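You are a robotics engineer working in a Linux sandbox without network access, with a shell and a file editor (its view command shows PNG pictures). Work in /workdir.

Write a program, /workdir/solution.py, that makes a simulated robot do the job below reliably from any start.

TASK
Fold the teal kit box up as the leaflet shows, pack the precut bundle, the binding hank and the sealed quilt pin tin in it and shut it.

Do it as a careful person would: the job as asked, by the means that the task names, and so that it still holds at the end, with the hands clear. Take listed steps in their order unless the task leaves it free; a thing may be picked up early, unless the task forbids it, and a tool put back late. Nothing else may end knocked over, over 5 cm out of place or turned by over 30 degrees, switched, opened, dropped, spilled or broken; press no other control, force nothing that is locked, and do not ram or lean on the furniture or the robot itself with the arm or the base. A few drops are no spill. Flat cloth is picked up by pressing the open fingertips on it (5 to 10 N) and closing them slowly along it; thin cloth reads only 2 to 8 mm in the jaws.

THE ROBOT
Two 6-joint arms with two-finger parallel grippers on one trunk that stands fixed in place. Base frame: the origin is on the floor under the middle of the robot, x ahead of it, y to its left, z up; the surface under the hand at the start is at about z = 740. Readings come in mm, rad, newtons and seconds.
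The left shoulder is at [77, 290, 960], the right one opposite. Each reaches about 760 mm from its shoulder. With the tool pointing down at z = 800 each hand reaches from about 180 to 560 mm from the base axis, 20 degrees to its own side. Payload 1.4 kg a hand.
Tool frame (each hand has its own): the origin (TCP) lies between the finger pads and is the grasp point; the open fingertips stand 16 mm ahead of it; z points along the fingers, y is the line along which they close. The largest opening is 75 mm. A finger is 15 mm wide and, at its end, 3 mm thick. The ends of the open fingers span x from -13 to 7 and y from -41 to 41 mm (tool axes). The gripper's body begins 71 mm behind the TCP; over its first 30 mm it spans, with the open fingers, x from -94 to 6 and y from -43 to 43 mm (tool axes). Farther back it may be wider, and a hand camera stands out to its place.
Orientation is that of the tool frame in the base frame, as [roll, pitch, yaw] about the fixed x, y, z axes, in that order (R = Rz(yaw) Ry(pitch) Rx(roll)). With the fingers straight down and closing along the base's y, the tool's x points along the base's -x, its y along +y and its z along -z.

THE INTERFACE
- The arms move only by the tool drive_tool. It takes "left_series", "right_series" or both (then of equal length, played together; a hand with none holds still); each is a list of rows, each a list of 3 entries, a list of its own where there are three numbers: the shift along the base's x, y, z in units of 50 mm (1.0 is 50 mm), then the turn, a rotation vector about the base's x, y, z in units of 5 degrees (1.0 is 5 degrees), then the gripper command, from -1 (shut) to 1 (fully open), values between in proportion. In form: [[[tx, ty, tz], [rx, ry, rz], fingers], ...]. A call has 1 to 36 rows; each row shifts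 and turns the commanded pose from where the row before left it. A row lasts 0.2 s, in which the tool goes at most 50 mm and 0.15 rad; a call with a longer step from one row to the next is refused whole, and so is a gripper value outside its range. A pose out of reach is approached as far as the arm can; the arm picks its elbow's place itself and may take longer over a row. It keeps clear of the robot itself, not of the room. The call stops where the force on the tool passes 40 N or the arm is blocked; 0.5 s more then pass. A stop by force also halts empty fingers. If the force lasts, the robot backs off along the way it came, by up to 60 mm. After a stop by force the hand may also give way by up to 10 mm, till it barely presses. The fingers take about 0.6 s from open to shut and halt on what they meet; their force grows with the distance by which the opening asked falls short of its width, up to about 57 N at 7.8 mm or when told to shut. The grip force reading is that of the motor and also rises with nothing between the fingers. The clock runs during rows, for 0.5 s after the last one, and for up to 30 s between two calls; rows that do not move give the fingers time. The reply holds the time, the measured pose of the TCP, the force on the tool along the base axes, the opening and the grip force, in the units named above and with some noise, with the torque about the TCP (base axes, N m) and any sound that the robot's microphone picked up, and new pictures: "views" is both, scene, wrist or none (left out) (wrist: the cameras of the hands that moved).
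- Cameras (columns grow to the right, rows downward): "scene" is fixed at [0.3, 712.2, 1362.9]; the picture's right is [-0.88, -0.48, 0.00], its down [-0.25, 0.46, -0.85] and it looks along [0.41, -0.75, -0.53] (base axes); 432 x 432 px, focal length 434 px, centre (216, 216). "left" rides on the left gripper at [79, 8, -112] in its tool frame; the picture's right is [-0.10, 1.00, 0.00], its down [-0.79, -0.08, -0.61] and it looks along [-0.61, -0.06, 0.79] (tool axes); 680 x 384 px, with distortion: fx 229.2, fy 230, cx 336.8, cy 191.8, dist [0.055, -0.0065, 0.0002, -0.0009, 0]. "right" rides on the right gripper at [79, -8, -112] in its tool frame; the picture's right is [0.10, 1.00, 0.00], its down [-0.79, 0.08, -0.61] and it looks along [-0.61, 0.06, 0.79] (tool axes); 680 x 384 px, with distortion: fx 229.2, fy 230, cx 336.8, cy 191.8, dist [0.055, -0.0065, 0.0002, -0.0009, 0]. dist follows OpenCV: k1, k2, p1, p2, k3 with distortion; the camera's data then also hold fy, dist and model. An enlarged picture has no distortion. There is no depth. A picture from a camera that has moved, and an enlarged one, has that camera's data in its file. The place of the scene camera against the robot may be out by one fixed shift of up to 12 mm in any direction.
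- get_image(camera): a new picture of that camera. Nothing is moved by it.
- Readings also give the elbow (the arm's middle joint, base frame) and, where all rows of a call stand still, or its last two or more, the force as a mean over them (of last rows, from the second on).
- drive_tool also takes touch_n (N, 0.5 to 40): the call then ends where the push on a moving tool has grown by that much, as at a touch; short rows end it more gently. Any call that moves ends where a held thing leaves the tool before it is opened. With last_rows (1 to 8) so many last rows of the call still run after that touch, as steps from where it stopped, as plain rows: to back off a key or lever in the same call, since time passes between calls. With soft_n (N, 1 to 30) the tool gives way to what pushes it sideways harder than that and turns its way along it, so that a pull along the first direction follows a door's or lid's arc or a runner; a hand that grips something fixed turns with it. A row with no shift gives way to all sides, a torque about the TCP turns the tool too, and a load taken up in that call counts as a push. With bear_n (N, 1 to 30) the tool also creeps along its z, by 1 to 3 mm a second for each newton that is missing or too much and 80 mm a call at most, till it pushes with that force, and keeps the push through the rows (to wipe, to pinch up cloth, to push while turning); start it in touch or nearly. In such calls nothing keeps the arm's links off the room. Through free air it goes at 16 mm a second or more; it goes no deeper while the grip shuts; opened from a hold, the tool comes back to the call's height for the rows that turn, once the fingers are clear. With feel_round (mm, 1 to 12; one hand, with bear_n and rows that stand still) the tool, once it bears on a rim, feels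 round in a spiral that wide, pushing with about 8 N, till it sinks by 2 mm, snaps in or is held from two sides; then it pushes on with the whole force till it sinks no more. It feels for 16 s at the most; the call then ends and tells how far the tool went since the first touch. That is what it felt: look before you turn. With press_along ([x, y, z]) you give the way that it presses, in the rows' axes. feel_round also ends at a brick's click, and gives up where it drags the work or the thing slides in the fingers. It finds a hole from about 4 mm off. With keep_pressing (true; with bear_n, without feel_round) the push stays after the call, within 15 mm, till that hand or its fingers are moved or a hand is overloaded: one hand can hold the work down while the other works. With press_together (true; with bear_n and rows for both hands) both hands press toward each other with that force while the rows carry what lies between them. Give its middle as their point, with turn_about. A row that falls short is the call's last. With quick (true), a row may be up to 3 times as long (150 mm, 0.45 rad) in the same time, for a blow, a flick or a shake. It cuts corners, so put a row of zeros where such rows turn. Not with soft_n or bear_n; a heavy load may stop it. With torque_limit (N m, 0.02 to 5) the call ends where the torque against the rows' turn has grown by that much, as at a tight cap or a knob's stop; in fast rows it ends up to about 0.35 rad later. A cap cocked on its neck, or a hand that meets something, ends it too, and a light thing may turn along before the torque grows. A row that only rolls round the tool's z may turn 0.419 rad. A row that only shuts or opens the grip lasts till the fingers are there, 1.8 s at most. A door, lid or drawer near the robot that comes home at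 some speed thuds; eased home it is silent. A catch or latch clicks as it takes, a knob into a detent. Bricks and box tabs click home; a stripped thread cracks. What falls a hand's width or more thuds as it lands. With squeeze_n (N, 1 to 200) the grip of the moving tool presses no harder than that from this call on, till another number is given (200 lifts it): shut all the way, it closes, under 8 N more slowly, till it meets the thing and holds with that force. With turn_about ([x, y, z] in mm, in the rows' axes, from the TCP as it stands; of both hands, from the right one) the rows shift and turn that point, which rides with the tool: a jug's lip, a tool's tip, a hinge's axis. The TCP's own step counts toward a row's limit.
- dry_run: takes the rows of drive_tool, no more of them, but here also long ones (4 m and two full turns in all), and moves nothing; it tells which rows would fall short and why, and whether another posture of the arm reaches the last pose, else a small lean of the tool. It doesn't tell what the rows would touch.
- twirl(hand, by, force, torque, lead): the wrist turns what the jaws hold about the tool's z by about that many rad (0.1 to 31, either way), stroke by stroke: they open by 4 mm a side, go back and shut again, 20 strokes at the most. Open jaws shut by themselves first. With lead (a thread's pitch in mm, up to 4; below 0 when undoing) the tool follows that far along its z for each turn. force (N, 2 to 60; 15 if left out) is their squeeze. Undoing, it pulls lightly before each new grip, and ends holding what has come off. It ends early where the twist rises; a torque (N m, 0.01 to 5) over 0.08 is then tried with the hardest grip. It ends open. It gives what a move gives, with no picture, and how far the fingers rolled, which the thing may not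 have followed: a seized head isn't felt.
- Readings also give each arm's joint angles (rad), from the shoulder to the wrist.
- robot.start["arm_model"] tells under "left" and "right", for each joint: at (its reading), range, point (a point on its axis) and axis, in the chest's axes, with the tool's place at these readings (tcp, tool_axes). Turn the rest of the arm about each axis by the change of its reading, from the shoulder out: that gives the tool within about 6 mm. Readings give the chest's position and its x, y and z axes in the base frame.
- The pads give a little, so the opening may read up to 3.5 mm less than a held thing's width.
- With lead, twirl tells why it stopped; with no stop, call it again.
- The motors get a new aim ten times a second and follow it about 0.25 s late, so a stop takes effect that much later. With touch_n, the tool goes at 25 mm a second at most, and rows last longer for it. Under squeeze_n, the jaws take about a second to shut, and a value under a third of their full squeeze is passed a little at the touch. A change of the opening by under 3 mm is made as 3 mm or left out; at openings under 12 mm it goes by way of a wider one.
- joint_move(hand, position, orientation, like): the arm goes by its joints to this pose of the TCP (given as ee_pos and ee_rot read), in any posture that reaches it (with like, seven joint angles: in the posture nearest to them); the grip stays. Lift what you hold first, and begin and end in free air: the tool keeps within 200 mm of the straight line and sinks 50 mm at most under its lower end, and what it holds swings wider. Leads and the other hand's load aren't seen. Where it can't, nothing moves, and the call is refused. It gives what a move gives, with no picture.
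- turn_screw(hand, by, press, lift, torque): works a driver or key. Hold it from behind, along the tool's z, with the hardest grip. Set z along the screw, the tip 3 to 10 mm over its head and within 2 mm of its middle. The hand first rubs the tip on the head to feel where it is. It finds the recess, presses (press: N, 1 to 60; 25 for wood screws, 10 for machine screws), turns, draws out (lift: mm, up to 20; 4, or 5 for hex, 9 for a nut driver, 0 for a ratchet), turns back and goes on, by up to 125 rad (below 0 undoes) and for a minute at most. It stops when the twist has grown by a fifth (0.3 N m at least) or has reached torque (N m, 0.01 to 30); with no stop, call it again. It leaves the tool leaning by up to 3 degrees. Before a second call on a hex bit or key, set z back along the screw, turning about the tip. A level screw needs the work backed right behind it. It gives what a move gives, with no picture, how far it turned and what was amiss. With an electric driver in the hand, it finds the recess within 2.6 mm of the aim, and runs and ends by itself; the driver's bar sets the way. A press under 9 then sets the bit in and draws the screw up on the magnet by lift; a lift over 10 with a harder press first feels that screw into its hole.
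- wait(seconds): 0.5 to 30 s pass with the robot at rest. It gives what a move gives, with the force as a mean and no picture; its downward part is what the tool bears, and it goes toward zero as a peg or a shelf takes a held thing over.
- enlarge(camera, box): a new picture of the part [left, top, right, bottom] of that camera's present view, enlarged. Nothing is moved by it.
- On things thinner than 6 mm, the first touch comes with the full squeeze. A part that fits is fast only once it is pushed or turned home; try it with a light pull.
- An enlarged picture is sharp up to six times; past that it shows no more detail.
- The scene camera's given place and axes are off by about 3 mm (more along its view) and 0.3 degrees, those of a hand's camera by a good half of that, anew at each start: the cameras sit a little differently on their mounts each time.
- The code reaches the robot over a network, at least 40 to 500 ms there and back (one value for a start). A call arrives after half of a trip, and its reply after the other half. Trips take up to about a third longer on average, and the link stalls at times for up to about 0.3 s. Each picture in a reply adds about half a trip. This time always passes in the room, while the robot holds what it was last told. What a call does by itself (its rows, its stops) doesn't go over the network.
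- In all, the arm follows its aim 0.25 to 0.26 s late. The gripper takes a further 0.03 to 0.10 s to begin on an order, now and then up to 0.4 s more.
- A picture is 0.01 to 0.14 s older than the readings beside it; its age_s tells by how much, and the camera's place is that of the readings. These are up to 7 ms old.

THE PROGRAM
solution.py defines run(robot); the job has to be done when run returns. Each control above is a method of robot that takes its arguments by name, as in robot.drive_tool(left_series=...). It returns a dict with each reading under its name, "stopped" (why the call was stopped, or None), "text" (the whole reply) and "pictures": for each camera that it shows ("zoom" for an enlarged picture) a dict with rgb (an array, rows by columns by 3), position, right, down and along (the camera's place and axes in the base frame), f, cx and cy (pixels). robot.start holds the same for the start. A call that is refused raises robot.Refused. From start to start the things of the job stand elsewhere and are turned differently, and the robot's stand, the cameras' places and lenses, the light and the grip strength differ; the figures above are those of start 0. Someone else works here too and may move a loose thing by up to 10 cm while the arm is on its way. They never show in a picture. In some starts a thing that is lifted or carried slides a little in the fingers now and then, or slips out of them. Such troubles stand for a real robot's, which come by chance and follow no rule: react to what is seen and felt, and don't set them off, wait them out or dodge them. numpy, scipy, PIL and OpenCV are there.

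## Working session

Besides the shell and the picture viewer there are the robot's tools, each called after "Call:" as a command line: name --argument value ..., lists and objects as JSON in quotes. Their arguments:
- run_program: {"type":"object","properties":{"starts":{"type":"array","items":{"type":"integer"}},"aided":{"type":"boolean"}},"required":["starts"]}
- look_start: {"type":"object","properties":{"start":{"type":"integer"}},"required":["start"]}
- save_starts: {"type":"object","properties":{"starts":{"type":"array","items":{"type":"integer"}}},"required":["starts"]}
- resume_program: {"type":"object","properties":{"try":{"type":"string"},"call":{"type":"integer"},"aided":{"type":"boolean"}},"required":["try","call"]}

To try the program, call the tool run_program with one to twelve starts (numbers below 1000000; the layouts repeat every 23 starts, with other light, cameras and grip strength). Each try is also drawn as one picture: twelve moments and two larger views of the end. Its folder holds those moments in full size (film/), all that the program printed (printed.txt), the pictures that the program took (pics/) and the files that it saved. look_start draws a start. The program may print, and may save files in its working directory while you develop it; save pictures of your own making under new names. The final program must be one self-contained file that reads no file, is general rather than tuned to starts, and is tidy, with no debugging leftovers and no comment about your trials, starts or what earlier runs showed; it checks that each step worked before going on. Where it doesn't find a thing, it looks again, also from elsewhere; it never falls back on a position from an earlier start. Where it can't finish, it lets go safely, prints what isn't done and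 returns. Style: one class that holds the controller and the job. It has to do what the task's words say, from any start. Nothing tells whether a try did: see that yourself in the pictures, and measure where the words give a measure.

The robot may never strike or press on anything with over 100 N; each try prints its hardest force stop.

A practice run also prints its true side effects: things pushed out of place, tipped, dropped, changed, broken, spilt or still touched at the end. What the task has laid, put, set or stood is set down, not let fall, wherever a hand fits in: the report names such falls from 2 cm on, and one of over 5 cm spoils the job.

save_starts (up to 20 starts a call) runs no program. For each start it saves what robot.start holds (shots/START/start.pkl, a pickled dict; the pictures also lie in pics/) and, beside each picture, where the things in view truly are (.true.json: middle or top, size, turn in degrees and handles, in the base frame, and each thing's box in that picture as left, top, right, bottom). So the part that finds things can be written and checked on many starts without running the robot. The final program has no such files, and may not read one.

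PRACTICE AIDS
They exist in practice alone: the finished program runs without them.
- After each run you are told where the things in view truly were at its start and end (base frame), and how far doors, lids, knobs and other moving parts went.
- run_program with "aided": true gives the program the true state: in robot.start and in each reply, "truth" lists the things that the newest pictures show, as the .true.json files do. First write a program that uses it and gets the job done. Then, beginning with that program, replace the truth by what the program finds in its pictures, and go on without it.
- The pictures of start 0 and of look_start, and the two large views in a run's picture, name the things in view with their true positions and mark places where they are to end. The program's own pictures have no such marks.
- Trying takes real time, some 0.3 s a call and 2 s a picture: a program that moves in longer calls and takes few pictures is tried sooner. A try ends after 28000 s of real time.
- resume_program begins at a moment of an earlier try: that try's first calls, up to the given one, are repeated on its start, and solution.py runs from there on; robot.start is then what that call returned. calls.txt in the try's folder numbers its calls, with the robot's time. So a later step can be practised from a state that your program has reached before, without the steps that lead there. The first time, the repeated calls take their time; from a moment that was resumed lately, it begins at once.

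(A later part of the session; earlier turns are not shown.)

```bash
cd /workdir && cat src/b_arm.py
```

```text
class KitBoxPacker:
    def __init__(self, robot):
        self.robot = robot
        self.reading = robot.start
        self.lead = {hand: np.zeros(6) for hand in SIDE}
        self.command = {hand: self.joints(hand) for hand in SIDE}
        self.target = {hand: self.joints(hand) for hand in SIDE}
        self.gap = {hand: self.reading[hand + '_gripper_width'] for hand in SIDE}
        self.force = {hand: np.zeros(3) for hand in SIDE}
        self.lag = {hand: np.array([-JOINT_LAG, JOINT_LAG]) for hand in SIDE}
        self.bias = {hand: np.zeros(len(BIAS_DOUBT)) for hand in SIDE}
        self.mounts = {hand: self.mount(hand) for hand in SIDE}
        self.adrift, self.gripping = set(), set()
        self.clicks = 0
        self.box = None
        self.table_edge = None
        self.fold = dict.fromkeys(PANELS, 0.0)
        self.random = np.random.default_rng(0)

    # ---------------------------------------------------------------- kinematics

    @staticmethod
    def chain(hand, q):
        """Joint places, joint axes, TCP and tool axes of the nominal arm; q may be a stack."""
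        s = SIDE[hand]
        q = np.moveaxis(np.asarray(q), -1, 0)
        frame = turn(2, -s * q[0])
        place = vec(60, 300 * s, 960) + 0 * frame[..., 0]
        places, axes = [place], [-s * frame[..., 2]]
        for link, axis, sign, angle in (((20, 0, 0), 1, 1, q[1] - np.pi / 2), ((264, 0, 0), 1, 1, q[2] - np.pi / 2),
                                        ((60, 0, -245), 1, 1, q[3]), ((0, 0, -74), 0, s, q[4] - np.pi / 2),
                                        ((0, 0, 0), 2, s, q[5])):
            place = place + frame @ link
            places.append(place)
            axes.append(sign * frame[..., axis])
            frame = frame @ turn(axis, sign * angle)
        return np.stack(places, -2), np.stack(axes, -2), place + frame @ (-44.1, 0, -166.3), frame @ DOWN

    def forward(self, hand, q, bias=None):
        """Where the fingertips truly are at these joint readings, and the tool axes."""
        bias = self.bias[hand] if bias is None else bias
        _, _, tcp, axes = self.chain(hand, q + bias[:6])
        return tcp + bias[6:9] + bias[9] * (tcp - (400, 0, 800)) + axes @ TIP, axes

    def inverse(self, hand, tip, axes):
        """The joint readings for a fingertip pose, or None where the arm does not reach it."""
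        s, bias = SIDE[hand], self.bias[hand]
        tcp = tip - axes @ TIP - bias[6:9]
        wrist = tcp - bias[9] * (tcp - (400, 0, 800)) - axes @ (44.1, 0, 166.3) - (60, 300 * s, 960)
        heading = np.arctan2(wrist[1], wrist[0])
        m = turn(2, -heading) @ axes @ DOWN
        pitch = np.arctan2(m[0, 2], m[2, 2])
        out, up = np.hypot(*wrist[:2]) - 20 + 74 * np.sin(pitch), wrist[2] + 74 * np.cos(pitch)
        upper, fore = 264, np.hypot(60, 245)
        bend = (out ** 2 + up ** 2 - upper ** 2 - fore ** 2) / (2 * upper * fore)
        if abs(bend) > 0.995:
            return None
        bend = np.arccos(bend)
        shoulder = np.pi / 2 - np.arctan2(up, out) - np.arctan2(fore * np.sin(bend), upper + fore * np.cos(bend))
        elbow = np.pi / 2 + bend - np.arctan2(245, 60)
        q = vec(-s * heading, shoulder, elbow, pitch - shoulder - elbow + np.pi,
                np.pi / 2 - s * np.arcsin(np.clip(m[1, 2], -1, 1)), s * np.arctan2(m[1, 0], m[1, 1])) - bias[:6]
        return q if self.joint_room(q) > 0.03 else None

    @staticmethod
    def joint_room(q):
        return -1 if q is None else min((q - LIMITS[:, 0]).min(), (LIMITS[:, 1] - q).min())

    def reach(self, hand, aim):
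        """The joint readings for an aim; the tool is pitched by a few degrees where that brings it within reach."""
        for pitch in sorted(range(-8, 9), key=abs):
            q = self.inverse(hand, aim.tip, spin(self.natural(hand, aim.tip, 0)[:, 1] * np.radians(pitch)) @ aim.axes)
            if q is not None:
                return q
        raise Setback(f'the {hand} hand does not reach {aim.tip.round()}')

    def jacobian(self, hand, q):
        places, axes, tcp, tool = self.chain(hand, q + self.bias[hand][:6])
        return np.cross(axes, tcp + tool @ TIP - places)

    def compliance(self, hand):
        """How far the fingertips give way, in mm per N."""
        jacobian = self.jacobian(hand, self.target[hand])
        return jacobian.T @ (jacobian / JOINT_STIFFNESS[:, None])

    def joints(self, hand):
        return np.delete(np.array(self.reading[hand + '_joint angles'], float), 2) - BACKLASH * np.sign(self.lead[hand])

    def tip(self, hand):
        return self.forward(hand, self.joints(hand))[0]

    def aimed(self, hand, shift=0.0, **changes):
        """The present aim of a hand, shifted or otherwise changed."""
        tip, axes = self.forward(hand, self.target[hand])
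        return Aim(tip + shift, axes, self.gap[hand], self.force[hand])._replace(**changes)

    # ---------------------------------------------------------------- motion

    def call(self, tool, **arguments):
        reply = getattr(self.robot, tool)(**arguments)
        if 'left_joint angles' in reply:
            self.reading = reply
        self.clicks += reply['text'].count('click')
        return reply

    def motor_aims(self, hand, path, free):
        """Joint commands for a path of (joints, gap, force), leading by the joints' friction and by the force."""
        def loaded(q, force):
            wind = self.jacobian(hand, q) @ force / JOINT_STIFFNESS
            return q + wind / max(1, (np.abs(wind) / (MOST_WIND - JOINT_LAG)).max())

        start = self.joints(hand) if free else loaded(self.target[hand], self.force[hand])
        wanted = np.array([start] + [loaded(q, force) for q, _, force in path])
        commands, heading = wanted[1:].copy(), np.zeros(6, int)
        if free:
            self.lead[hand] = np.clip(self.command[hand] - start, *self.lag[hand])
        for j in range(6):
            way = np.sign(np.diff(wanted[:, j]))
            cuts = [0] + [i for i in range(1, len(way)) if way[i] != way[i - 1]] + [len(way)]
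            for a, b in zip(cuts, cuts[1:]):
                run = wanted[b, j] - wanted[a, j]
                if abs(run) > (0.0015 if j < 3 else 0.003):
                    heading[j] = np.sign(run)
                    self.lead[hand][j] = self.lag[hand][int(run > 0), j]
                commands[a:b, j] += self.lead[hand][j]
        return np.clip(commands, LIMITS[:, 0] + 0.005, LIMITS[:, 1] - 0.005), heading

    def play(self, paths, free=False, **options):
        """Drives paths of (joints, gap, force) of equal length; free moves also teach the joints' friction."""
        plans = {hand: self.motor_aims(hand, path, free) for hand, path in paths.items()}
        rows, states = {hand: [] for hand in paths}, {hand: [] for hand in paths}
        now = {hand: self.command[hand] for hand in paths}
        for i in range(len(next(iter(paths.values())))):
            ends = {hand: self.chain(hand, np.array([now[hand], plans[hand][0][i]]))[2:] for hand in paths}
            parts = 1 + int(max(max(np.linalg.norm(p[1] - p[0]) / 45, np.linalg.norm(twist(r[1], r[0])) / 0.135)
                                for p, r in ends.values()))
            for hand, path in paths.items():
                steps = np.linspace(now[hand], plans[hand][0][i], parts + 1)
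                _, _, tcp, axes = self.chain(hand, steps)
                for k in range(parts):
                    rows[hand].append([((tcp[k + 1] - tcp[k]) / 50).tolist(),
                                       (np.degrees(twist(axes[k + 1], axes[k])) / 5).tolist(),
                                       float(np.clip(path[i][1] / 37.5 - 1, -1, 1))])
                    states[hand].append((steps[k + 1], *path[i]))
                now[hand] = steps[-1]
        count = len(next(iter(rows.values())))
        for a in range(0, count, 36):
            reply = self.call('drive_tool', **{f'{hand}_series': rows[hand][a:a + 36] for hand in rows}, **options)
            for hand in rows:
                self.command[hand], self.target[hand], self.gap[hand], self.force[hand] = states[hand][:a + 36][-1]
            if reply['stopped'] or 'out of reach' in reply['text']:
                self.resume_after_stop(rows, bool(reply['stopped']))
                reason = reply['stopped'] or 'out of reach'
                raise (Slip if 'left the tool' in reason else Setback)(f'a move was cut short ({reason})')
        if free:
            for hand, (_, heading) in plans.items():
                trail = self.command[hand] - self.joints(hand)
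                for j in np.flatnonzero(heading):
                    lag = self.lag[hand][(heading[j] + 1) // 2]
                    lag[j] += 0.5 * np.clip(trail[j] - lag[j], -0.012, 0.012)

    def resume_after_stop(self, moved, both):
        """A stop resets the commands of both hands, so a hand that was only pressing has to press anew."""
        pressing = {hand: self.aimed(hand) for hand in SIDE if both and hand not in moved and self.force[hand].any()}
        for hand in SIDE if both else moved:
            self.force[hand], self.lead[hand] = np.zeros(3), np.zeros(6)
            self.command[hand], self.target[hand] = self.joints(hand), self.joints(hand)
            self.adrift.add(hand)
        if pressing:
            self.move(**pressing)

    def move(self, speed=80, free=False, **ways):
        """Straight moves through the aims given for either hand or both; other arguments go to drive_tool."""
        options = {key: ways.pop(key) for key in list(ways) if key not in SIDE}
        ways = {hand: [self.aimed(hand)] + (way if isinstance(way, list) else [way]) for hand, way in ways.items()}
        paths = {hand: [] for hand in ways}
        for k in range(len(next(iter(ways.values()))) - 1):
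            legs = {hand: (way[k], way[k + 1], twist(way[k + 1].axes, way[k].axes)) for hand, way in ways.items()}
            count = 1 + int(max(max(np.linalg.norm(b.tip - a.tip) / (0.2 * speed), np.linalg.norm(swing) / 0.1,
                                    np.linalg.norm(b.force - a.force) / 4, abs(b.gap - a.gap) / 8) for a, b, swing in legs.values()))
            for hand, (a, b, swing) in legs.items():
                for t in np.arange(1, count + 1) / count:
                    q = self.reach(hand, a._replace(tip=a.tip + t * (b.tip - a.tip), axes=spin(t * swing) @ a.axes))
                    paths[hand].append((q, a.gap + t * (b.gap - a.gap), a.force + t * (b.force - a.force)))
        self.play(paths, free, **options)

    def grip(self, hand, gap, squeeze=20):
        """Opens or shuts the fingers on the spot and gives the opening that they come to."""
        row = [[0, 0, 0], [0, 0, 0], gap / 37.5 - 1]
        self.gap[hand] = gap
        (self.gripping.discard if gap else self.gripping.add)(hand)
        return self.call('drive_tool', **{f'{hand}_series': [row, row]}, squeeze_n=squeeze)[hand + '_gripper_width']

    def settle(self, hand, within=1.2):
        """Takes out what is left of the lag of a hand that is in free air."""
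        for _ in range(2):
            if np.linalg.norm(self.tip(hand) - self.aimed(hand).tip) > within:
                self.move(free=True, **{hand: self.aimed(hand)})

    def push_along(self, hand, stations, most=6.0, speed=60, within=2.5):
        """Follows aims that each carry an expected force, and adds to it where the hand falls behind."""
        extra, offset = 0.0, np.zeros(3)
        for aim in stations + stations[-1:] * 3:
            way = unit(aim.force)
            with suppress(Slip):
                self.move(speed, **{hand: aim._replace(tip=aim.tip + offset, force=aim.force + extra * way)})
            error, give = aim.tip - self.tip(hand), self.compliance(hand) @ way
            self.trace(hand, aim, extra, offset)
            if aim is stations[-1] and abs(error @ way) < within:
                break
            more = error @ way / (way @ give)
            extra = np.clip(extra + 0.8 * more, -0.9 * np.linalg.norm(aim.force), most)
            offset = np.clip(offset + 0.6 * (error - more * give), -10, 10)

    # ---------------------------------------------------------------- the box and the room

    def box_frame(self, box=None):
        x, y, yaw = self.box if box is None else box
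        return vec(x, y, TABLE), turn(2, np.radians(yaw))

    def panel_frames(self, folds=None):
        """For each panel the rotation and shift that take its flat outline to its place in the box frame."""
        angles, frames = self.fold | (folds or {}), {}
        swings = spin(np.radians([(panel.axis[0] * angles[name], panel.axis[1] * angles[name], 0) for name, panel in PANELS.items()]))
        for (name, panel), swing in zip(PANELS.items(), swings):
            hinge = vec(*panel.hinge, 1.5)
            axes, shift = frames.get(panel.parent, (np.eye(3), 0))
            frames[name] = axes @ swing, axes @ (hinge - swing @ hinge) + shift
        return frames

    def on_panel(self, name, point, folds=None):
        """A point of the flat blank, and the inner face's normal there, in the box frame."""
        axes, shift = self.panel_frames(folds)[name]
        return axes @ point + shift, axes[:, 2]

    def aim(self, point, axes, gap=0.0, force=(0, 0, 0)):
        """An aim given in the box frame."""
        origin, frame = self.box_frame()
        return Aim(origin + frame @ point, frame @ axes, gap, frame @ np.array(force, float))

    def in_box(self, point):
        origin, frame = self.box_frame()
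        return (point - origin) @ frame

    def spheres(self, hand, q, gap):
        """Spheres that cover a hand and its arm, for a stack of joint readings: centres and radii."""
        cover = [(x, y, -91, 22) for x in (-82, -48, -15) for y in (-25, 0, 25)]
        cover += [(-44, 0, -125, 32), (-44, 0, -160, 32), (-44, 0, -195, 34), (79, 0, -128, 23)]
        cover += [(x, 0, -135, 14) for x in (0, 25, 50)]
        for x, z, radius in ((0, -4, 5), (-4, -15, 9), (-2, -30, 8), (-20, -28, 8), (-2, -46, 10), (-22, -46, 12),
                             (-42, -46, 8), (-3, -63, 12), (-30, -64, 12), (-58, -62, 10), (-78, -66, 8), (-96, -70, 8)):
            cover += [(x, s * (gap / 2 + radius / 2), z, radius) for s in (1, -1)]
        cover = np.array(cover, float)
        tip, axes = self.forward(hand, q)
        places, joint_axes = self.chain(hand, q + self.bias[hand][:6])[:2]
        motor = places[:, 4] + 68 * SIDE[hand] * joint_axes[:, 4]
        forearm = places[:, 3] - places[:, 2]
        elbow = places[:, 2] + 0.05 * forearm - 0.2 * np.cross(joint_axes[:, 2], forearm)
        along = np.linspace(0, 1, 7)[:, None]
        links = [a[:, None] * (1 - part) + b[:, None] * part for a, b, part in (
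            (places[:, 1], places[:, 2], along), (elbow, places[:, 3], along),
            (places[:, 3], places[:, 4], along[::3]), (places[:, 3], motor, along[2::2]))]
        return (np.concatenate([tip[:, None] + cover[:, :3] @ np.swapaxes(axes, 1, 2)] + links, 1),
                np.r_[cover[:, 3], np.repeat([44, 38, 35, 40], [7, 7, 3, 3])])

    def clearances(self, hand, q, gap):
        """For a stack of joint readings, each sphere's room to the box, to the furniture and to the other arm."""
        centres, radii = self.spheres(hand, q, gap)
        x, y, z = np.moveaxis(centres, -1, 0)
        stand = np.maximum((self.table_edge or 225) + 465 - x, z - 1100)
        pole = np.hypot(x, y) - 90
        platform = np.maximum(x - 190, z - 880)
        furniture = np.minimum.reduce([z - TABLE - 18, stand, pole, np.where(radii == 44, 99, platform)])
        card = np.full(x.shape, 200.0)
        if self.box is not None:
            local = self.in_box(centres)
            for name, (axes, shift) in self.panel_frames().items():
                outline = PANELS[name].outline
                flat = (local - shift) @ axes
                beyond = np.maximum(np.maximum(vec(*outline.min(0), 0) - flat, flat - vec(*outline.max(0), 3)), 0)
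                card = np.minimum(card, np.linalg.norm(beyond, axis=-1))
        other, sizes = self.spheres(OTHER[hand], self.target[OTHER[hand]][None], self.gap[OTHER[hand]])
        squares = (centres ** 2).sum(-1)[..., None] + (other[0] ** 2).sum(-1) - 2 * centres @ other[0].T
        arm = (np.sqrt(np.maximum(squares, 0)) - sizes).min(-1) - 22
        return np.stack([card, furniture, arm], 1) - radii

    def way_out(self, hand, q, gap):
        """Small steps that lead from a posture into free air."""
        steps = [q]
        while len(steps) < 30 and (self.clearances(hand, steps[-1][None], gap).min(2) < (34, 24, 24)).any():
            tries = steps[-1:]
            for size in (1, 0.3):
                tries = tries[0] - steps[-1] + size * 5 * self.random.normal(size=(70, 6)) / LEVER
                tries = steps[-1] + tries * 12 / np.linalg.norm(tries * LEVER, axis=1)[:, None]
                tries = np.clip(tries, LIMITS[:, 0] + 0.04, LIMITS[:, 1] - 0.04)
                tries = tries[np.argsort(np.exp(-self.clearances(hand, tries, gap) / 7).sum((1, 2)))]
            steps.append(tries[0])
        return steps

    def route(self, hand, goal, gap):
        """A short joint path to the goal that keeps clear of everything."""
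        def sampled(corners, step):
            return np.concatenate([np.linspace(a, b, 2 + int(np.linalg.norm((b - a) * LEVER) / step))[1:]
                                   for a, b in zip(corners, corners[1:])])

        def is_clear(*corners):
            ends = [(q, self.clearances(hand, q[None], gap).min(2) - 1) for q in (corners[0], corners[-1])]
            for step in (70, 14):
                q = sampled(corners, step)
                needs = [room + 0.15 * np.linalg.norm((q - end) * LEVER, axis=1)[:, None] for end, room in ends]
                if (self.clearances(hand, q, gap).min(2) < np.minimum(np.minimum(*needs), (24, 14, 14))).any():
                    return False
            return True

        def paced(*corners):
            q = sampled(corners, 6)
            room = minimum_filter1d(self.clearances(hand, q, gap)[:, 0].min(1), 15)
            rows = np.cumsum(np.linalg.norm(np.diff(q, axis=0, prepend=[corners[0]]) * LEVER, axis=1) / np.clip(0.6 * room, 11, 42))
            return q[np.searchsorted(rows, np.linspace(0, rows[-1], 2 + int(rows[-1]))[1:])]

        if is_clear(self.target[hand], goal):
            return paced(self.target[hand], goal)
        out, back = self.way_out(hand, self.target[hand], gap), self.way_out(hand, goal, gap)[::-1]
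        places = self.random.uniform((240, -50, 830), (520, 400, 1040), (200, 3)) * (1, SIDE[hand], 1)
        stops = [self.inverse(hand, place, self.natural(hand, place, *self.random.uniform((0, -90), (55, 90)))) for place in places]
        stops = [q for q in stops if q is not None]
        detours = [[]] + [[q] for q in stops] + [[a, b] for a in stops[:25] for b in stops[25:50]]
        detours.sort(key=lambda via: np.linalg.norm(np.diff([out[-1], *via, back[0]], axis=0) * LEVER, axis=1).sum())
        for via in detours:
            if is_clear(out[-1], *via, back[0]):
                return paced(*out, *via, *back)
        raise Setback(f'no clear way for the {hand} hand')

    def travel(self, hand, aim):
        """Goes to an aim in free air round whatever is in the way."""
        goal, other = self.reach(hand, aim), OTHER[hand]
        if self.clearances(hand, goal[None], aim.gap)[0, 2].min() < 0 and not (self.force[other].any() or other in self.gripping):
            self.park(other)
        path = self.route(hand, goal, max(aim.gap, self.gap[hand]))
        self.play({hand: [(q, aim.gap, np.zeros(3)) for q in [*path, path[-1], path[-1]]]}, free=True)
        if (np.abs(self.command[hand] - self.joints(hand)) > JOINT_LAG + 0.015).any() or hand in self.adrift:
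            self.log('resync', hand, (self.command[hand] - self.joints(hand)) * 1000)
            self.resume_exactly(hand)
            self.log('      ', hand, (self.command[hand] - self.joints(hand)) * 1000)

    def resume_exactly(self, hand):
        """Rows are relative, so stops leave the robot's own command a little off; this sets it anew, in free air."""
        _, _, tcp, axes = self.chain(hand, self.command[hand])
        with suppress(self.robot.Refused):
            self.call('joint_move', hand=hand, position=tcp.tolist(), like=np.insert(self.command[hand], 2, 0).tolist(),
                      orientation=Rotation.from_matrix(axes).as_euler('xyz').tolist())
            self.adrift.discard(hand)

    @staticmethod
    def natural(hand, point, lean, roll=0):
        """Tool axes that point away from the hand's own shoulder."""
        return leaning(np.degrees(np.arctan2(point[1] - 300 * SIDE[hand], point[0] - 60)), lean, roll)

    def steep(self, hand, point, least=0, roll=0):
        """Tool axes that are about as upright as the reach allows."""
        far = np.hypot(point[0] - 60, point[1] - 300 * SIDE[hand])
        return self.natural(hand, point, max(least, np.interp(far, (330, 480, 600, 700), (0, 16, 38, 60))), roll)

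    def park(self, hand):
        """Takes a hand to its own side, from where its camera overlooks the table."""
        self.travel(hand, Aim(vec(330, 300 * SIDE[hand], 920), leaning(-50 * SIDE[hand], 0), 0.0, np.zeros(3)))

    def approach(self, hand, aim, way=25.0):
        """Comes to an aim in free air along the fingers."""
        aim = aim._replace(force=np.zeros(3))
        self.travel(hand, aim._replace(tip=aim.tip - way * aim.axes[:, 2]))
        self.move(50, free=True, **{hand: aim})
        self.settle(hand)

    def back_out(self, hand, way=35.0):
        self.withdraw(hand, -way * self.aimed(hand).axes[:, 2] @ self.box_frame()[1])

    def withdraw(self, hand, shift, **changes):
        """Lets the force go and moves off by a shift in the box frame."""
        here = self.tip(hand) - self.aimed(hand).tip
        slack = dict(force=np.zeros(3), **changes)
        self.move(**{hand: [self.aimed(hand, here, **slack), self.aimed(hand, here + self.box_frame()[1] @ shift, **slack)]})
```

```bash
cd /workdir && cat src/d_fold.py
```

```text
    # ---------------------------------------------------------------- handling the card

    def hold(self, hand, point, axes, gap=0.0, force=14.0, brace=(0, 0)):
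        """Pins the blank to the table with the fingertips, pushing partly along the fingers to spare the wrist."""
        push = force * (0.25 * axes[:, 2] * (1, 1, 0) - UP) + vec(*brace, 0)
        self.travel(hand, self.aim(vec(*point, 22), axes, gap))
        self.move(40, **{hand: [self.aim(vec(*point, 5), axes, gap), self.aim(vec(*point, 3), axes, gap, -4 * UP),
                                self.aim(vec(*point, 3), axes, gap, push)]})

    def drag(self, shift, swing):
        """One stroke of both hands on the flat blank; it follows by some two thirds of the fingers' way.

        Steep fingers that are pushed forward dig in, so they lean well back and press lightly.
        """
        middle = np.maximum(self.box[:2], (350, -np.inf))

        def at(hand, t, height=3.0, force=0.0, turned=1):
            arm = turn(2, np.radians((t - 0.5) * swing * turned)) @ vec(0, 100 * SIDE[hand], 0)
            tip = vec(*(middle + (t - 0.2) * shift), TABLE + height) + arm
            axes = turn(2, -SIDE[hand] * np.interp(tip[0], (290, 420), (0.8, 0))) @ self.steep(hand, tip, 38)
            return Aim(tip, axes, 0.0, -force * UP)

        for hand in SIDE:
            if np.linalg.norm(at(hand, 0, 50, turned=0).tip - self.aimed(hand).tip) > 70:
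                self.travel(hand, at(hand, 0, 50, turned=0))
        ways = {hand: [at(hand, t, force=5) for t in np.linspace(0, 1, 4 + int(abs(swing) / 10))] for hand in SIDE}
        with suppress(Setback):
            self.move(120, free=True, **{hand: at(hand, 0, 22) for hand in SIDE})
            self.move(50, **{hand: [at(hand, 0, 5), way[0]] for hand, way in ways.items()})
            self.move(70, **{hand: [b._replace(force=b.force + 2.5 * unit(b.tip - a.tip)) for a, b in zip(way, way[1:])]
                             for hand, way in ways.items()})
        slack = {hand: self.aimed(hand, self.tip(hand) - self.aimed(hand).tip, force=np.zeros(3)) for hand in SIDE}
        self.move(120, **{hand: [aim, aim._replace(tip=aim.tip + 25 * UP), at(hand, 0.9, 50, turned=0)] for hand, aim in slack.items()})

    def slide_blank(self, goal, within=(10, 10, 4)):
        for _ in range(20):
            shift, swing = goal[:2] - self.box[:2], wrap(goal[2] - self.box[2])
            if (np.abs([*shift, swing]) < within).all():
                return
            swing = np.clip(swing, -32, 32) * (0.3 if abs(shift[1]) > 60 else 1)
            jut = -(RIM[:, 1:3] @ turn(2, np.radians(self.box[2] + np.linspace(0, swing, 4)))[:, 0, :2].T).min()
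            shift[0] = max(shift[0], max(135, self.table_edge - 120) + jut - self.box[0])
            way = np.linalg.norm(shift)
            shift *= 50 / max(way, 50)
            self.drag(shift * (1.25 + 4 / max(way, 8)), swing * (1.5 + 6 / max(abs(swing), 3)))
            self.box = self.box + (*shift, swing)
            self.look('left', 'right', box=(12, 12, 6))
        raise Setback('the blank does not slide into place')

    def crease_force(self, name, angle, lever):
        """The force that holds a crease at an angle: card springs back by two fifths of its bend."""
        length = np.ptp(PANELS[name].outline @ PANELS[name].axis)
        return max(0.3, CREASE_STIFFNESS * length * min(angle - self.fold[name], 6.6 + 0.4 * angle) / lever)

    def arc(self, name, table, angles, inward=0.0, side='left'):
        """Aims that push a panel round its crease with shut fingers.

        The table's rows give, by angle: the place along the crease, the radius and the tool's heading, lean and roll
        (as for the left half of the box).
        """
        panel, table, way = PANELS[name], np.array(table, float), []
        parent, shift = self.panel_frames()[panel.parent]
        hinge, axis = vec(*panel.hinge, 1.5), vec(*panel.axis, 0)
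        for angle in angles:
            _, along, radius, *tool = (np.interp(angle, table[:, 0], column) for column in table.T)
            outward, normal = np.array([np.cross(UP, axis), UP]) @ spin(axis * np.radians(angle)).T
            force = self.crease_force(name, angle, radius) * (normal - inward * outward)
            place, axes = sided(side, along * np.abs(axis), leaning(*tool))
            way.append(self.aim(shift + parent @ (hinge + place + radius * outward), axes, 0.0, parent @ force))
        return way

    def get_under(self, hand, first, offset):
        """Slides the shut fingers along the table from an offset in the box frame to the first aim of a stroke."""
        offset, first = self.box_frame()[1] @ offset, first._replace(force=np.zeros(3))
        self.travel(hand, first._replace(tip=first.tip + 1.5 * offset + 25 * UP))
        self.move(50, free=True, **{hand: first._replace(tip=first.tip + offset + 2 * UP)})
        self.settle(hand)
        self.move(40, **{hand: first._replace(force=-unit(offset))})

    def go_back(self, hand, way):
        self.move(100, **{hand: [aim._replace(force=np.zeros(3)) for aim in way[::-1]]})

    # ---------------------------------------------------------------- the folds

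    def fork(self, point, lean, tilt, gap=75.0, force=(0, 0, 0)):
        """The aim at which the left hand, open and on its side, has its lower fingertip at a point by the lid."""
        axes = leaning(2, lean, 90 - tilt)
        return self.aim(point - axes[:, 1] * gap / 2, axes, gap, force)

    def rock_blank(self):
        """Rocks the flat blank over the table's edge and takes the lid by its far corner as it rises."""
        self.slide_blank(vec(self.table_edge + 99, -25, -61), (8, 22, 5))
        spot, tool = vec(-70, -108, 3), leaning(242, np.interp(self.table_edge, (220, 310), (42, 0)), -100)
        overhang = self.table_edge - self.aim(spot, tool).tip[0]
        self.approach('left', self.fork(vec(-94, 250, 22), 68, 0))
        self.approach('right', self.aim(spot + 10 * UP, tool), 0)
        self.push_along('right', [self.aim(spot - 0.15 * overhang * UP, tool, 0.0, -1.5 * UP)], 4, 20, 1)
        self.note('rocked %.0f' % overhang, 'right')
        self.move(40, left=self.fork(vec(-60, 246, 30), 78, 6))
        self.withdraw('right', (0, 0, 30))
        self.note('under', 'left')

    def carry_blank(self, goal):
        """Slides the blank to a pose by the pinched corner of its lid."""
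        for _ in range(3):
            start, way = self.box.copy(), []
            self.move(40, left=self.fork(vec(-60, 243, 42), 78, 4))
            self.log('width', self.grip('left', 0.0, 30))
            for t in np.linspace(0, 1, 5):
                self.box = start + t * (goal - start)
                way.append(self.fork(vec(-60, 243, 42), 78, 4)._replace(gap=0.0))
            self.move(60, left=way)
            self.settle('left')
            self.note('carried', 'left')
            self.move(30, left=self.fork(vec(-58, 244, 42), 76, 8, 40.0))
            self.gripping.discard('left')
            self.inspect('right', box=(10, 10, 4))
            if (np.abs(self.box - goal) < (12, 15, 5)).all():
                return
        raise Setback('the blank does not follow the hand')

    def lift_lid(self, crease, radius, angle):
        """Lifts the lid's corner on the lower finger, about the front or the back crease, and lowers it again."""
        way = []
        for tilt in np.linspace(np.degrees(42 / radius), angle, 7):
            outward, normal = turn(0, np.radians(tilt)).T[1:]
            point = vec(-58, PANELS[crease].hinge[1], 0) + (radius - tilt / 12) * outward
            way.append(self.fork(point, 76 - 0.3 * (tilt - 8), tilt, 40.0, 0.7 * normal))
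        self.push_along('left', way, most=2, within=6)
        self.note('lifted', 'left')
        self.go_back('left', way[{'front': 0, 'back': 1}[crease]:])

    def start_walls(self):
        self.hold('right', (-20, -78), leaning(95, 28), 70, 15)
        self.lift_lid('front', 306, 54)
        self.withdraw('right', (0, 0, 25))
        self.fold['front'] = 17
        self.hold('right', (-20, 2), leaning(95, 28), 70, 15)
        self.lift_lid('back', 188, 74)
        self.withdraw('left', (-60, 10, 0))
        self.withdraw('right', (0, 0, 20))
        self.fold.update(back=28, lid=0)
        self.inspect('left', 'right', doubts={'front': 8, 'back': 10, 'lid': 8, 'tuck': 6})

    def finish_back_wall(self, angle=172):
        self.hold('right', (-80, -27), leaning(92, 54, 89), force=9.5)
        self.look('left', box=(3, 3, 2))
        table = ((10, -84, 64, -20, 60, 90), (50, -76, 58, -25, 60, 90), (90, -70, 52, -25, 52, 90),
                 (120, -62, 52, -35, 36, 88), (150, -55, 52, -45, 20, 85))
        way = self.arc('back', table, np.linspace(self.fold['back'] - 14, angle - 5, 15), 0.1)
        self.get_under('left', way[0], (-50, 25, 0))
        self.push_along('left', way[1:-2])
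        self.push_along('left', [aim._replace(force=1.5 * aim.force) for aim in way[-2:]], most=10)
        self.note('over', 'left')
        self.go_back('left', way[4:])
        self.withdraw('left', (-50, 30, 20))
        self.fold.update({'back': 92, 'lid': -4, 'left back ear': -35, 'right back ear': -35})
        self.inspect('left', doubts={'back': 12, 'lid': 8, 'left wing': 8, 'left back ear': 12, 'right back ear': 12})
        self.withdraw('right', (0, 0, 20))

    def fold_front_wall(self, angle=155):
        self.park('right')
        self.hold('left', (-28, 14), leaning(13, 28, -15), force=22, brace=(0, -2.5))
        self.inspect('right', doubts={'front': 8}, box=(3, 3, 2))
        table = (0, 28, 48, 85, 59, -72), (150, 28, 50, 103, 59, -90)
        way = self.arc('front', table, np.linspace(3, angle - 5, 13), 0.1)
        self.get_under('right', way[0], (-3, -24, 0))
        self.note('under', 'right')
        self.push_along('right', way[1:])
        self.note('over', 'right')
        self.go_back('right', way[4:])
        self.withdraw('right', (0, -30, 20))
        self.fold.update({'front': 84, 'left front ear': -9, 'right front ear': -9})
        self.inspect('right', doubts={'front': 30})
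        self.withdraw('left', (0, 0, 20))

    def front_grip(self, hand, angle=None, force=0.0):
        """The aim of a hand that pinches the front wall on its own side."""
        angle = self.fold['front'] if angle is None else angle
        point = self.on_panel('front', vec(-45, -91, 1.5), {'front': angle})[0]
        return self.aim(*sided(hand, point, turn(0, np.radians(90 - angle)) @ leaning(0, 44)), 0.0,
                        force * vec(0.15 * SIDE[hand], 0, -1))

    def take_box(self, hand):
        self.approach(hand, self.front_grip(hand)._replace(gap=34.0), 70)
        width = self.grip(hand, 0.0)
        self.log('width', width)

    def let_go_box(self, hand):
        self.move(40, **{hand: self.front_grip(hand)})
        self.grip(hand, 26.0)
        self.back_out(hand, 50)

    def shift_box(self, hand, goal):
        """Slides the box to a pose by its front wall."""
        start, way = self.box.copy(), []
        change = vec(*(goal[:2] - start[:2]), wrap(goal[2] - start[2]))
        for t in np.linspace(0, 1, 3 + int(abs(change[2]) / 12)):
            self.box = start + t * change
            aim = self.front_grip(hand)
            way.append(aim._replace(tip=aim.tip + 2 * UP))
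        self.move(70, **{hand: way + [self.front_grip(hand)]})

    def tip_box(self, hand, degrees):
        """The aim at which a hand that pinches the front wall has tipped the box toward its own side."""
        pivot = self.aim(vec(-(98 if self.fold[f'{hand} inner'] > 45 else 219) * SIDE[hand], 0, 0), DOWN).tip
        swing, level = spin(self.box_frame()[1][:, 1] * -np.radians(degrees) * SIDE[hand]), self.front_grip(hand)
        return level._replace(tip=pivot + swing @ (level.tip - pivot), axes=swing @ level.axes, force=0.4 * UP)

    def fold_ear(self, side, wall, angle=170):
        name = f'{side} {wall} ear'
        table = {'back': ((-72, 88, 62, 20, 49, 55), (-25, 88, 43, 18, 48, 75), (150, 88, 43, 38, 54, 103)),
                 'front': ((-35, -88, 43, 25, 48, 8), (150, -88, 43, 1, 50, 8))}[wall]
        way = self.arc(name, table, np.linspace(self.fold[name] - {'back': 32, 'front': 24}[wall], angle - 6, 13), 0.1, side)
        self.approach(side, way[0])
        self.push_along(side, way[1:], most=4)
        self.note('over', side)
        self.go_back(side, way[6:])
        self.back_out(side)
        self.fold[name] = 88

    def right_back_wall(self, side):
        table = (40, -84, 42, 6, 59, 90), (90, -84, 42, 0, 59, 90)
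        way = self.arc('back', table, np.linspace(self.fold['back'] - 28, 86, 4), 0.1, side)
        self.approach(side, way[0], 45)
        self.push_along(side, [aim._replace(force=1.5 * unit(aim.force)) for aim in way[1:]], most=1.5)
        self.note('upright', side)
        self.go_back(side, way[1:])
        self.back_out(side, 45)
        self.note('free', side)

    def rolling(self, side, rows):
        """Aims for rolling a side wall; a row has the leading fingertip's place, the tool's tilt and pitch, the gap and the force."""
        way = []
        for x, y, z, tilt, pitch, gap, fx, fz in rows:
            tilted = turn(1, -np.radians(tilt))
            point, axes = sided(side, vec(x, y, z) - tilted[:, 0] * gap / 2, tilted @ leaning(90, pitch))
            way.append(self.aim(point, axes, gap, (fx * SIDE[side], 0, fz)))
        return way

    def raise_side(self, side):
        holder, way = OTHER[side], self.rolling(side, (
            (-202, 3, 6, 50, 30, 0, 0.1, 0.3), (-203, 3, 25, 50, 30, 0, 0.2, 1), (-194, 3, 50, 50, 30, 0, 0.5, 1),
            (-174, 3, 74, 50, 30, 20, 0.9, 0.8), (-149, 3, 92, 50, 32, 50, 1.2, 0.6), (-124, 3, 101, 50, 34, 72, 1.5, 0.3),
            (-102, 3, 103, 50, 36, 72, 1.8, 0)))
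        self.move(40, **{holder: self.tip_box(holder, 7)})
        self.get_under(side, way[0], (-30 * SIDE[side], 0, 0))
        self.move(40, **{holder: [self.front_grip(holder), self.front_grip(holder, 86, 15)]})
        self.note('down', side)
        self.push_along(side, way[1:], most=2, within=4)
        self.move(40, **{holder: self.front_grip(holder, 90, 15)})
        self.note('up', side)

    def roll_side(self, side):
        self.push_along(side, self.rolling(side, (
            (-89, 3, 104, 50, 40, 72, 2.5, -0.5), (-77, 3, 101, 50, 40, 72, 2.5, -1.2), (-66, 3, 94, 50, 40, 72, 2.5, -2.5),
            (-55, 6, 79, 42, 41, 63, 1.5, -3), (-50, 10, 62, 30, 43, 59, 1, -3.5))), most=3, within=4)
        for aim in self.rolling(side, (
                (-53, 14, 44, 18, 45, 51, 1, -3.5), (-61, 17, 29, 5, 47, 42, 1, -2.5), (-72, 18, 20, -5, 48, 31, 0.5, -0.5))):
            with suppress(Setback):
                self.move(40, **{side: aim})
        self.note('low', side)
        for squeeze in (30, 35, 40, 40):
            with suppress(Setback):
                self.move(15, squeeze_n=squeeze, **{side: self.rolling(side, [(-93, 18, 24, 2, 48, 0, 0, 2.5)] * 2)})
            width = self.grip(side, 0.0, squeeze)
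            self.note('pinch', side)
            self.log('width', width, self.grip(side, 0.0, 5), self.reading[side + '_grip_force'])
            if width < 11:
                break
        self.press_side(side)

    def press_side(self, side):
        """Presses on the rolled wall with the palm until its tabs are home, first pinching it lightly and then not."""
        for gap, forces in ((0.0, (6, 12, 18, 24)), (30.0, (8, 16))):
            if gap:
                self.move(40, **{side: self.aimed(side, self.tip(side) - self.aimed(side).tip, force=np.zeros(3))})
                self.grip(side, gap)
            heard = self.clicks
            for force in forces:
                aim, = self.rolling(side, [(-94.5, 18, 21 - 0.7 * force, 0, 48, 0, 0, 0)])
                with suppress(Setback):
                    self.move(20, **{side: aim._replace(gap=gap, force=force * self.box_frame()[1] @ (0, 0.3, -1))})
                self.note('press %s' % self.reading[side + '_contact_force'], side)
                if self.clicks > heard + 1:
                    break
        self.move(40, **{side: self.aimed(side, self.tip(side) - self.aimed(side).tip, force=np.zeros(3))})
        self.back_out(side, 65)
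        self.fold.update({f'{side} {panel}': 90 for panel in ('outer', 'top', 'inner', 'front ear', 'back ear')}, front=89, back=89)
```

```bash
cd /workdir && cat src/d_shut.py src/chain.py src/dev.py src/e1.py mk.sh lg.sh
```

```text
    # ---------------------------------------------------------------- shutting the box

    def straddle(self, side, name, folds, x, y, lean, gap=0.0, ahead=None):
        """An aim with a panel between the fingers, which come from one side and lean so far off the panel's y.

        The place is one on the flat blank, as for the left side; ahead sets the finger on the inner face off the panel.
        """
        axes, shift = self.panel_frames(folds)[name]
        point, tool = sided(side, vec(x, y, 1.5 if ahead is None else 1.5 + ahead - gap / 2), leaning(0, lean))
        return self.aim(axes @ point + shift, axes @ turn(0, -np.pi / 2) @ tool, gap)

    def along_lid(self, side, force, folds=None):
        """A force given in the axes of the lid, as for the left side."""
        return self.box_frame()[1] @ self.panel_frames(folds)['lid'][0] @ (vec(SIDE[side], 1, 1) * force)

    def bend_wing(self, side):
        """Pinches a wing and turns it forward with the wrist."""
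        name = f'{side} wing'

        def at(angle, gap=0.0):
            return self.straddle(side, name, {name: angle}, -111, 179, 60, gap)

        self.approach(side, at(self.fold[name] + 8, 44), 45)
        self.log('width', self.grip(side, 0.0, 55))
        self.move(50, **{side: [at(angle) for angle in np.linspace(self.fold[name] + 8, 111, 7)]})
        self.note('over', side)
        self.move(50, **{side: [at(90), at(66)]})
        self.grip(side, 30.0)
        self.back_out(side, 45)
        self.fold[name] = 60
        self.note('free')

    def crimp(self, side, rows, lean, folds=None):
        """Sweeps a bent flap over with the front finger and then pinches it flat against the lid."""
        way = [self.straddle(side, 'lid', folds, x, y, lean, gap, ahead)._replace(force=self.along_lid(side, force, folds))
               for x, y, ahead, gap, *force in rows]
        self.approach(side, way[0], 30)
        self.push_along(side, way[1:3], most=3, within=4)
        self.note('part', side)
        self.push_along(side, way[3:-1], most=3, within=4)
        self.note('swept', side)
        self.move(30, squeeze_n=25, **{side: way[-1]})
        self.log('width', self.grip(side, 0.0, 25))
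        self.note('flat', side)

    def fold_wing(self, side):
        self.bend_wing(side)
        self.crimp(side, ((-124, 172, 28, 52, 0, 0, 0), (-100, 172, 28, 50, 0.8, 0, 0.2), (-87, 172, 30, 48, 2, 0, 0),
                          (-74, 172, 30, 40, 3, 0, -0.5), (-62, 172, 27, 32, 3, 0, 0), (-62, 172, 1.5, 0, 1.2, 0, 0)), 68)
        self.move(40, **{side: self.straddle(side, 'lid', None, -72, 172, 68, 48, 32)})
        self.back_out(side, 60)
        self.fold[f'{side} wing'] = 92
        self.note('free')

    def bend_tuck(self):
        """Pinches the tuck and bends it with the wrist while the lid is laid back under the hand."""
        def at(back, ahead, force=0.0, pull=0.0, gap=0.0):
            folds = {'lid': 90 - self.fold['back'] - back, 'tuck': back + ahead}
            return self.straddle('right', 'tuck', folds, -20, 254, 30, gap)._replace(force=self.along_lid('right', (0, pull, -force), folds))

        back = 97 - self.fold['back'] - self.fold['lid']
        self.approach('right', at(back, 22, gap=50), 40)
        self.move(30, squeeze_n=55, right=at(back, 22, 0.7))
        self.log('width', self.grip('right', 0.0, 55))
        self.move(left=self.aimed('left', force=self.force['left'] - 2.5 * self.box_frame()[1][:, 1]))
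        with suppress(Setback):
            self.move(50, right=[at(*row) for row in ((25, 32, 2.5), (37, 42, 3.3), (48, 54, 4, 0.5), (58, 66, 4.6, 1.7), (66, 74, 5, 3))])
        self.note('over', 'right')
        self.move(60, right=[at(*row) for row in ((55, 50, 2), (40, 42, 0), (18, 52, -1), (-2, 60, -2))], left=[self.front_grip('left', 88, 15)] * 4)
        self.note('back', 'right')
        self.move(right=at(8, 62, gap=44))
        self.back_out('right', 50)
        self.fold.update(lid=-15, tuck=73)
        self.note('free')

    def astride(self, rows):
        """Aims of the right hand with one fingertip on the tuck and the other on the lid.

        A row has the lid's opening, the tuck's angle, the tool's pitch and lean, the slack at the lid and the push down.
        """
        way = []
        for opening, tuck, pitch, lean, slack, push in rows:
            folds, pitched = {'lid': 180 - self.fold['back'] - opening, 'tuck': tuck}, turn(0, np.radians(pitch))
            touch, (lid, normal) = self.on_panel('tuck', vec(22, 270, 0), folds)[0], self.on_panel('lid', vec(0, 200, 0), folds)
            gap = (lid - touch) @ normal / (pitched[:, 1] @ normal) + slack
            way.append(self.aim(touch + pitched @ (0, gap / 2, 6 * np.sin(np.radians(lean))), pitched @ leaning(180, lean), gap, -push * UP))
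        return way

    def on_lid(self, opening, above=0.0, force=0.0):
        point = self.on_panel('lid', vec(-50, 208, -above), {'lid': 180 - self.fold['back'] - opening})[0]
        return self.aim(point, leaning(0, 38), 0.0, -force * UP)

    def shut_lid(self):
        start, tuck = 180 - self.fold['back'] - self.fold['lid'], self.fold['tuck']
        way = self.astride(((start, tuck, 0, 62, 22, 0.5), (start - 2, 88, 0, 62, 18, 1.5), (start - 4, 104, 0, 62, 14, 2.5),
                            (start - 7, 118, 0, 60, 8, 3.2), (90, 128, 0, 53, 1, 4.2), (83, 133, 2, 46, -1, 5), (78, 137, 5, 40, -1, 5.5)))
        self.approach('right', way[0]._replace(tip=way[0].tip + 18 * UP), 30)
        self.push_along('right', way[:4], most=3, speed=40, within=4)
        self.note('part', 'right')
        self.push_along('right', way[4:], most=4, speed=30, within=2)
        self.note('vee', 'right')
        self.fold.update(lid=100 - self.fold['back'], tuck=138)
        self.let_go_box('left')
        self.travel('left', self.aim(vec(-185, -30, 140), leaning(0, 38)))
        self.note('alone', 'right')
        self.move(50, right=self.astride(((66, 137, 9, 33, -1, 4.5), (54, 137, 16, 33, -1, 3.5), (42, 137, 27, 33, -1, 3))))
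        self.note('c42', 'right')
        self.push_along('right', self.astride(((32, 137, 37, 33, -1, 3), (24, 137, 45, 33, -1, 3), (17, 137, 52, 33, -1, 3))), most=3, speed=40)
        self.note('c17', 'right')
        self.fold.update(lid=163 - self.fold['back'])
        self.travel('left', self.on_lid(17, 30))
        self.move(30, left=[self.on_lid(17, 4), self.on_lid(17, 0, 2)])
        self.note('held', 'left')
        with suppress(Setback):
            self.move(30, right=self.astride(((17, 125, 52, 33, 4, 0),)))
        self.move(40, right=self.aimed('right', -25 * self.aimed('right').axes[:, 2] + 14 * UP, gap=50))
        self.back_out('right', 40)
        self.note('out', 'left')
        self.move(20, left=[self.on_lid(6, 0, 5), self.on_lid(-1, 0, 12)])
        self.note('press', 'left')
        self.withdraw('left', (0, 0, 110))
        self.note('free')
import traceback
def steps(d):
    def cal():
        d.table_edge=None; d.find_blank([d.view(c,p) for c,p in d.robot.start['pictures'].items()])
        for h in SIDE: d.park(h)
        views=d.see('left','right','scene'); d.find_blank(views)
        d.box=d.fit(views[2:],{},(10,10,4),0.1)[0]
        d.calibrate(); views=d.look('left','right'); d.find_table_edge(views); print('edge',d.table_edge)
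    def turned():
        d.park('right'); d.take_box('left'); d.shift_box('left',vec(450,0,-90)); d.move(left=d.front_grip('left',None,12)); d.note('shifted','left')
        d.inspect('right',box=(5,5,3),doubts={'back':8,'lid':5,'right back ear':12,'right front ear':12})
    def ears(h):
        d.fold_ear(h,'back'); d.fold_ear(h,'front'); d.inspect(h,box=(3,3,2),doubts={'back':10,'lid':5,h+' back ear':12,h+' front ear':12})
    def side(h):
        if d.fold['back']<88: d.right_back_wall(h); d.fold['back']=91
        d.raise_side(h); d.roll_side(h); d.note('end')
    def swap(h,**ds):
        d.let_go_box(OTHER[h]); d.park(OTHER[h]); d.inspect(h,box=(5,5,3),doubts={'lid':5}|ds); d.take_box(h); d.move(40,**{h:d.front_grip(h,88,15)})
    def wing1():
        d.shift_box('right',vec(428,0,-90)); d.move(40,right=d.front_grip('right',88,15)); d.inspect('left',box=(4,4,2),doubts={'lid':5,'left wing':10}); d.fold_wing('left')
    def look_lid(): d.inspect('right',box=(3,3,2),doubts={'lid':6,'tuck':10})
    return dict(cal=cal,rock=d.rock_blank,carry=lambda:d.carry_blank(vec(456,-25,-32)),walls=d.start_walls,back=d.finish_back_wall,front=d.fold_front_wall,
        turned=turned,rears=lambda:ears('right'),rside=lambda:side('right'),swap=lambda:(swap('right'),d.inspect('left',box=(3,3,2),doubts={'left back ear':12,'left front ear':12})),lears=lambda:ears('left'),lside=lambda:side('left'),
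        lwing=wing1,swap2=lambda:swap('left'),rwing=lambda:d.fold_wing('right'),tuck=lambda:(d.bend_tuck(),look_lid()),shut=lambda:(d.shut_lid(),d.inspect('left','right',doubts={'lid':10})))
def chain(d,first,last='shut'):
    S=steps(d); names=list(S); done=[]
    try:
        for n in names[names.index(first):names.index(last)+1]:
            print('=====',n); S[n](); d.mark(n); done.append(f'{n}@{d.calls}')
    except Exception as e:
        print(traceback.format_exc()); builtins.print('FAILED in',n,repr(e)[:200])
        if getattr(d,'DRY',0): raise
    builtins.print(*done)


import pickle, base64, time
from PIL import Image
np.set_printoptions(precision=1, suppress=True, linewidth=200)
TRUE={'front wall':'front','back wall':'back','lid':'lid','tuck flap':'tuck'}
for s_ in SIDE:
    for a_,b_ in (('front ear','front ear'),('back ear','back ear'),('outer wall','outer'),('wall top','top'),('inner wall','inner'),('lid wing','wing')): TRUE[f'{s_} {a_}']=f'{s_} {b_}'
import builtins
def print(*a,**k):
    with open('log.txt','a') as f: builtins.print(*a,file=f,**k)
    if LOUD: builtins.print(*a,**k)
LOUD=True
class Dev(KitBoxPacker):
    def __init__(s,robot):
        s.adrift=set(SIDE); s.gripping=set(); s.clicks=0; s.offset=None; s.table_edge=330; s.calls=0; s.n=0; s.T={}; s.tfold={}; s.tbox=None; s.scene_cam=None
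        if STATE:
            s.robot=robot; s.reading=robot.start; s.__dict__.update(pickle.loads(base64.b64decode(STATE)))
        else:
            KitBoxPacker.__init__(s,robot); s.tfold=dict(s.fold); s.scene_cam={k:v for k,v in robot.start['pictures']['scene'].items() if k!='rgb'}
        s.take(robot.start)
    def log(s,*a): print(*a)
    def take(s,r):
        if r.get('truth') and r.get('pictures'): s.fresh={TRUE.get(t['name'].replace('teal kit box ','')) for t in r['truth']}|getattr(s,'fresh',set())
        elif not r.get('pictures'): s.fresh=set()
        for t in r.get('truth') or []:
            n=t['name'].replace('teal kit box ',''); s.T[n]=t
            if n in TRUE: s.tfold[TRUE[n]]=t['now']
            if n=='teal kit box': s.tbox=vec(*t['centre'][:2],t['yaw'])
    def call(s,tool,**a):
        r=KitBoxPacker.call(s,tool,**a); s.calls+=1; s.take(r)
        extra=[l for l in r['text'].split('\n') if l and not l.startswith(('left_','right_','left joints','right joints','chest','clock','truth','stops so far'))]
        if extra and tool in('drive_tool','wait'): print('  >>',extra)
        if 'click' in r['text']: print('  CLICK',r['text'].count('click'))
        for cam,p in (r.get('pictures') or {}).items():
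            s.n+=1; Image.fromarray(p['rgb']).save(f'p{s.n:03d}_{cam}.png')
            pickle.dump({'pic':p,'cam':cam,'q':{h:s.joints(h) for h in SIDE},'reading':{k:v for k,v in s.reading.items() if k not in('pictures','truth')},'bias':dict(s.bias),'lead':{h:v.copy() for h,v in s.lead.items()},'mounts':s.mounts,'gap':dict(s.gap),'box':s.box,'fold':dict(s.fold),'tbox':s.tbox,'tfold':dict(s.tfold),'T':dict(s.T),'seen':[t['name'] for t in r.get('truth') or []]},open(f'p{s.n:03d}_{cam}.pkl','wb'))
        return r
    def mark(s,name):
        st={k:v for k,v in s.__dict__.items() if k not in('robot','reading')}
        open(f'state_{name}.txt','w').write(base64.b64encode(pickle.dumps(st)).decode()); print('MARK',name,s.calls,'t=%.0f'%s.reading['clock'])
    def show(s,h,tag=''):
        a=s.aimed(h); B=s.box_frame()[1]; print(f"{tag} {h[0]} p={s.in_box(s.tip(h))} err={(s.tip(h)-a.tip)@B} F={a.force@B} w={s.reading[h+'_gripper_width']}")
    def trace(s,h,a,extra,off):
        B=s.box_frame()[1]; o=OTHER[h]
        if TRACE: print('   ',s.in_box(a.tip).round(),'e',(s.tip(h)-a.tip)@B,'F%.1f+%.1f'%(np.linalg.norm(a.force),extra),(off@B).round(),s.in_box(s.tip(o)).round())
    def angles(s,tag=''):
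        print(tag,s.tbox,s.T['teal kit box'].get('tilt') or '',' '.join(f"{abbr(n)}={v:.0f}{'' if n in s.fresh else '?'}" for n,v in s.tfold.items() if abs(v-SHOWN.get(n,0))>.7)); SHOWN.update({n:v for n,v in s.tfold.items() if abs(v-SHOWN.get(n,0))>.7})
    def zoom(s,p=(0,20,50),size=380,tag=None):
        c=s.scene_cam; d=s.aim(vec(*p),DOWN).tip-c['position']; u=216+c['f']*vec(d@c['right'],d@c['down'])/(d@c['along']); k=int(size/2*c['f']/np.linalg.norm(d)); u=np.clip(u,k,432-k).astype(int)
        s.call('enlarge',camera='scene',box=[int(u[0]-k),int(u[1]-k),int(u[0]+k),int(u[1]+k)])
        if tag: s.angles(tag)
class Aided(Dev):
    def look(s,*cams,**k):
        v=KitBoxPacker.look(s,*cams,**k); ds=k.get('doubts') or {}
        print('look',s.box,s.tbox is not None and s.box-s.tbox,' '.join(f"{abbr(n)}={s.fold[n]:.0f}/{s.tfold[n]:.0f}" for n in s.fold if n in ds or abs(s.fold[n]-s.tfold[n])>5))
        if not ds and not any(s.fold.values()) and s.tbox is not None: e=s.box-s.tbox; e[2]=wrap(e[2]); s.offset=e if s.offset is None else .6*s.offset+.4*e
        if CHEAT:
            for n in s.fold:
                if abs(s.fold[n]-s.tfold[n])>CHEAT and n in s.fresh: s.fold[n]=s.tfold[n]
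        return v
    def inspect(s,*hands,**k):
        if getattr(s,'DRY',0): return
        v=KitBoxPacker.inspect(s,*hands,**k)
        if not ORACLE: return v
        s.call('get_image',camera='scene'); s.fold.update({n:a for n,a in s.tfold.items() if n in s.fresh}); off=vec(5,-1,0) if s.offset is None else s.offset
        if np.abs(s.box-s.tbox-off).max()>3.5: s.box=s.tbox+off
        s.angles('oracle'); return v
    def note(s,tag,hand=None):
        if hand: s.show(hand,tag)
        if ZOOM: s.zoom(tag='   ' if hand else tag)
def abbr(n): return ''.join(w[0] for w in n.split()) if ' ' in n else n
SHOWN={}; ORACLE=True; ZOOM=True; CHEAT=0; TRACE=True
def run(robot):
    global LOUD; LOUD=False
    chain(Aided(robot),'cal')
#!/bin/bash
# mk.sh exp.py [statefile]
cd /workdir
{ cat src/[a-d]_*.py; if [ -n "$2" ]; then echo "STATE='$(cat $2)'"; else echo "STATE=None"; fi; cat src/dev.py src/chain.py $1; } > solution.py && python3 -m py_compile solution.py
#!/bin/bash
# lg.sh rundir first last [-t]
awk -v a="===== $2" -v b="MARK $3 " 'index($0,a)==1&&length($0)==length(a){p=1} p{print} p&&index($0,b)==1{exit}' /workdir/runs/$1/log.txt | { if [ "$4" = -t ]; then cat; else grep -v '^    \[.*\] e '; fi; } | grep -v '^resync\|^       [lr]\|^  seen\|^MARK\|^  File\|^    ~\|^Trace' | sed 's/  */ /g;s/\[ /[/g;s/\. / /g;s/\.\]/]/g' | cut -c1-${W:-150}
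```

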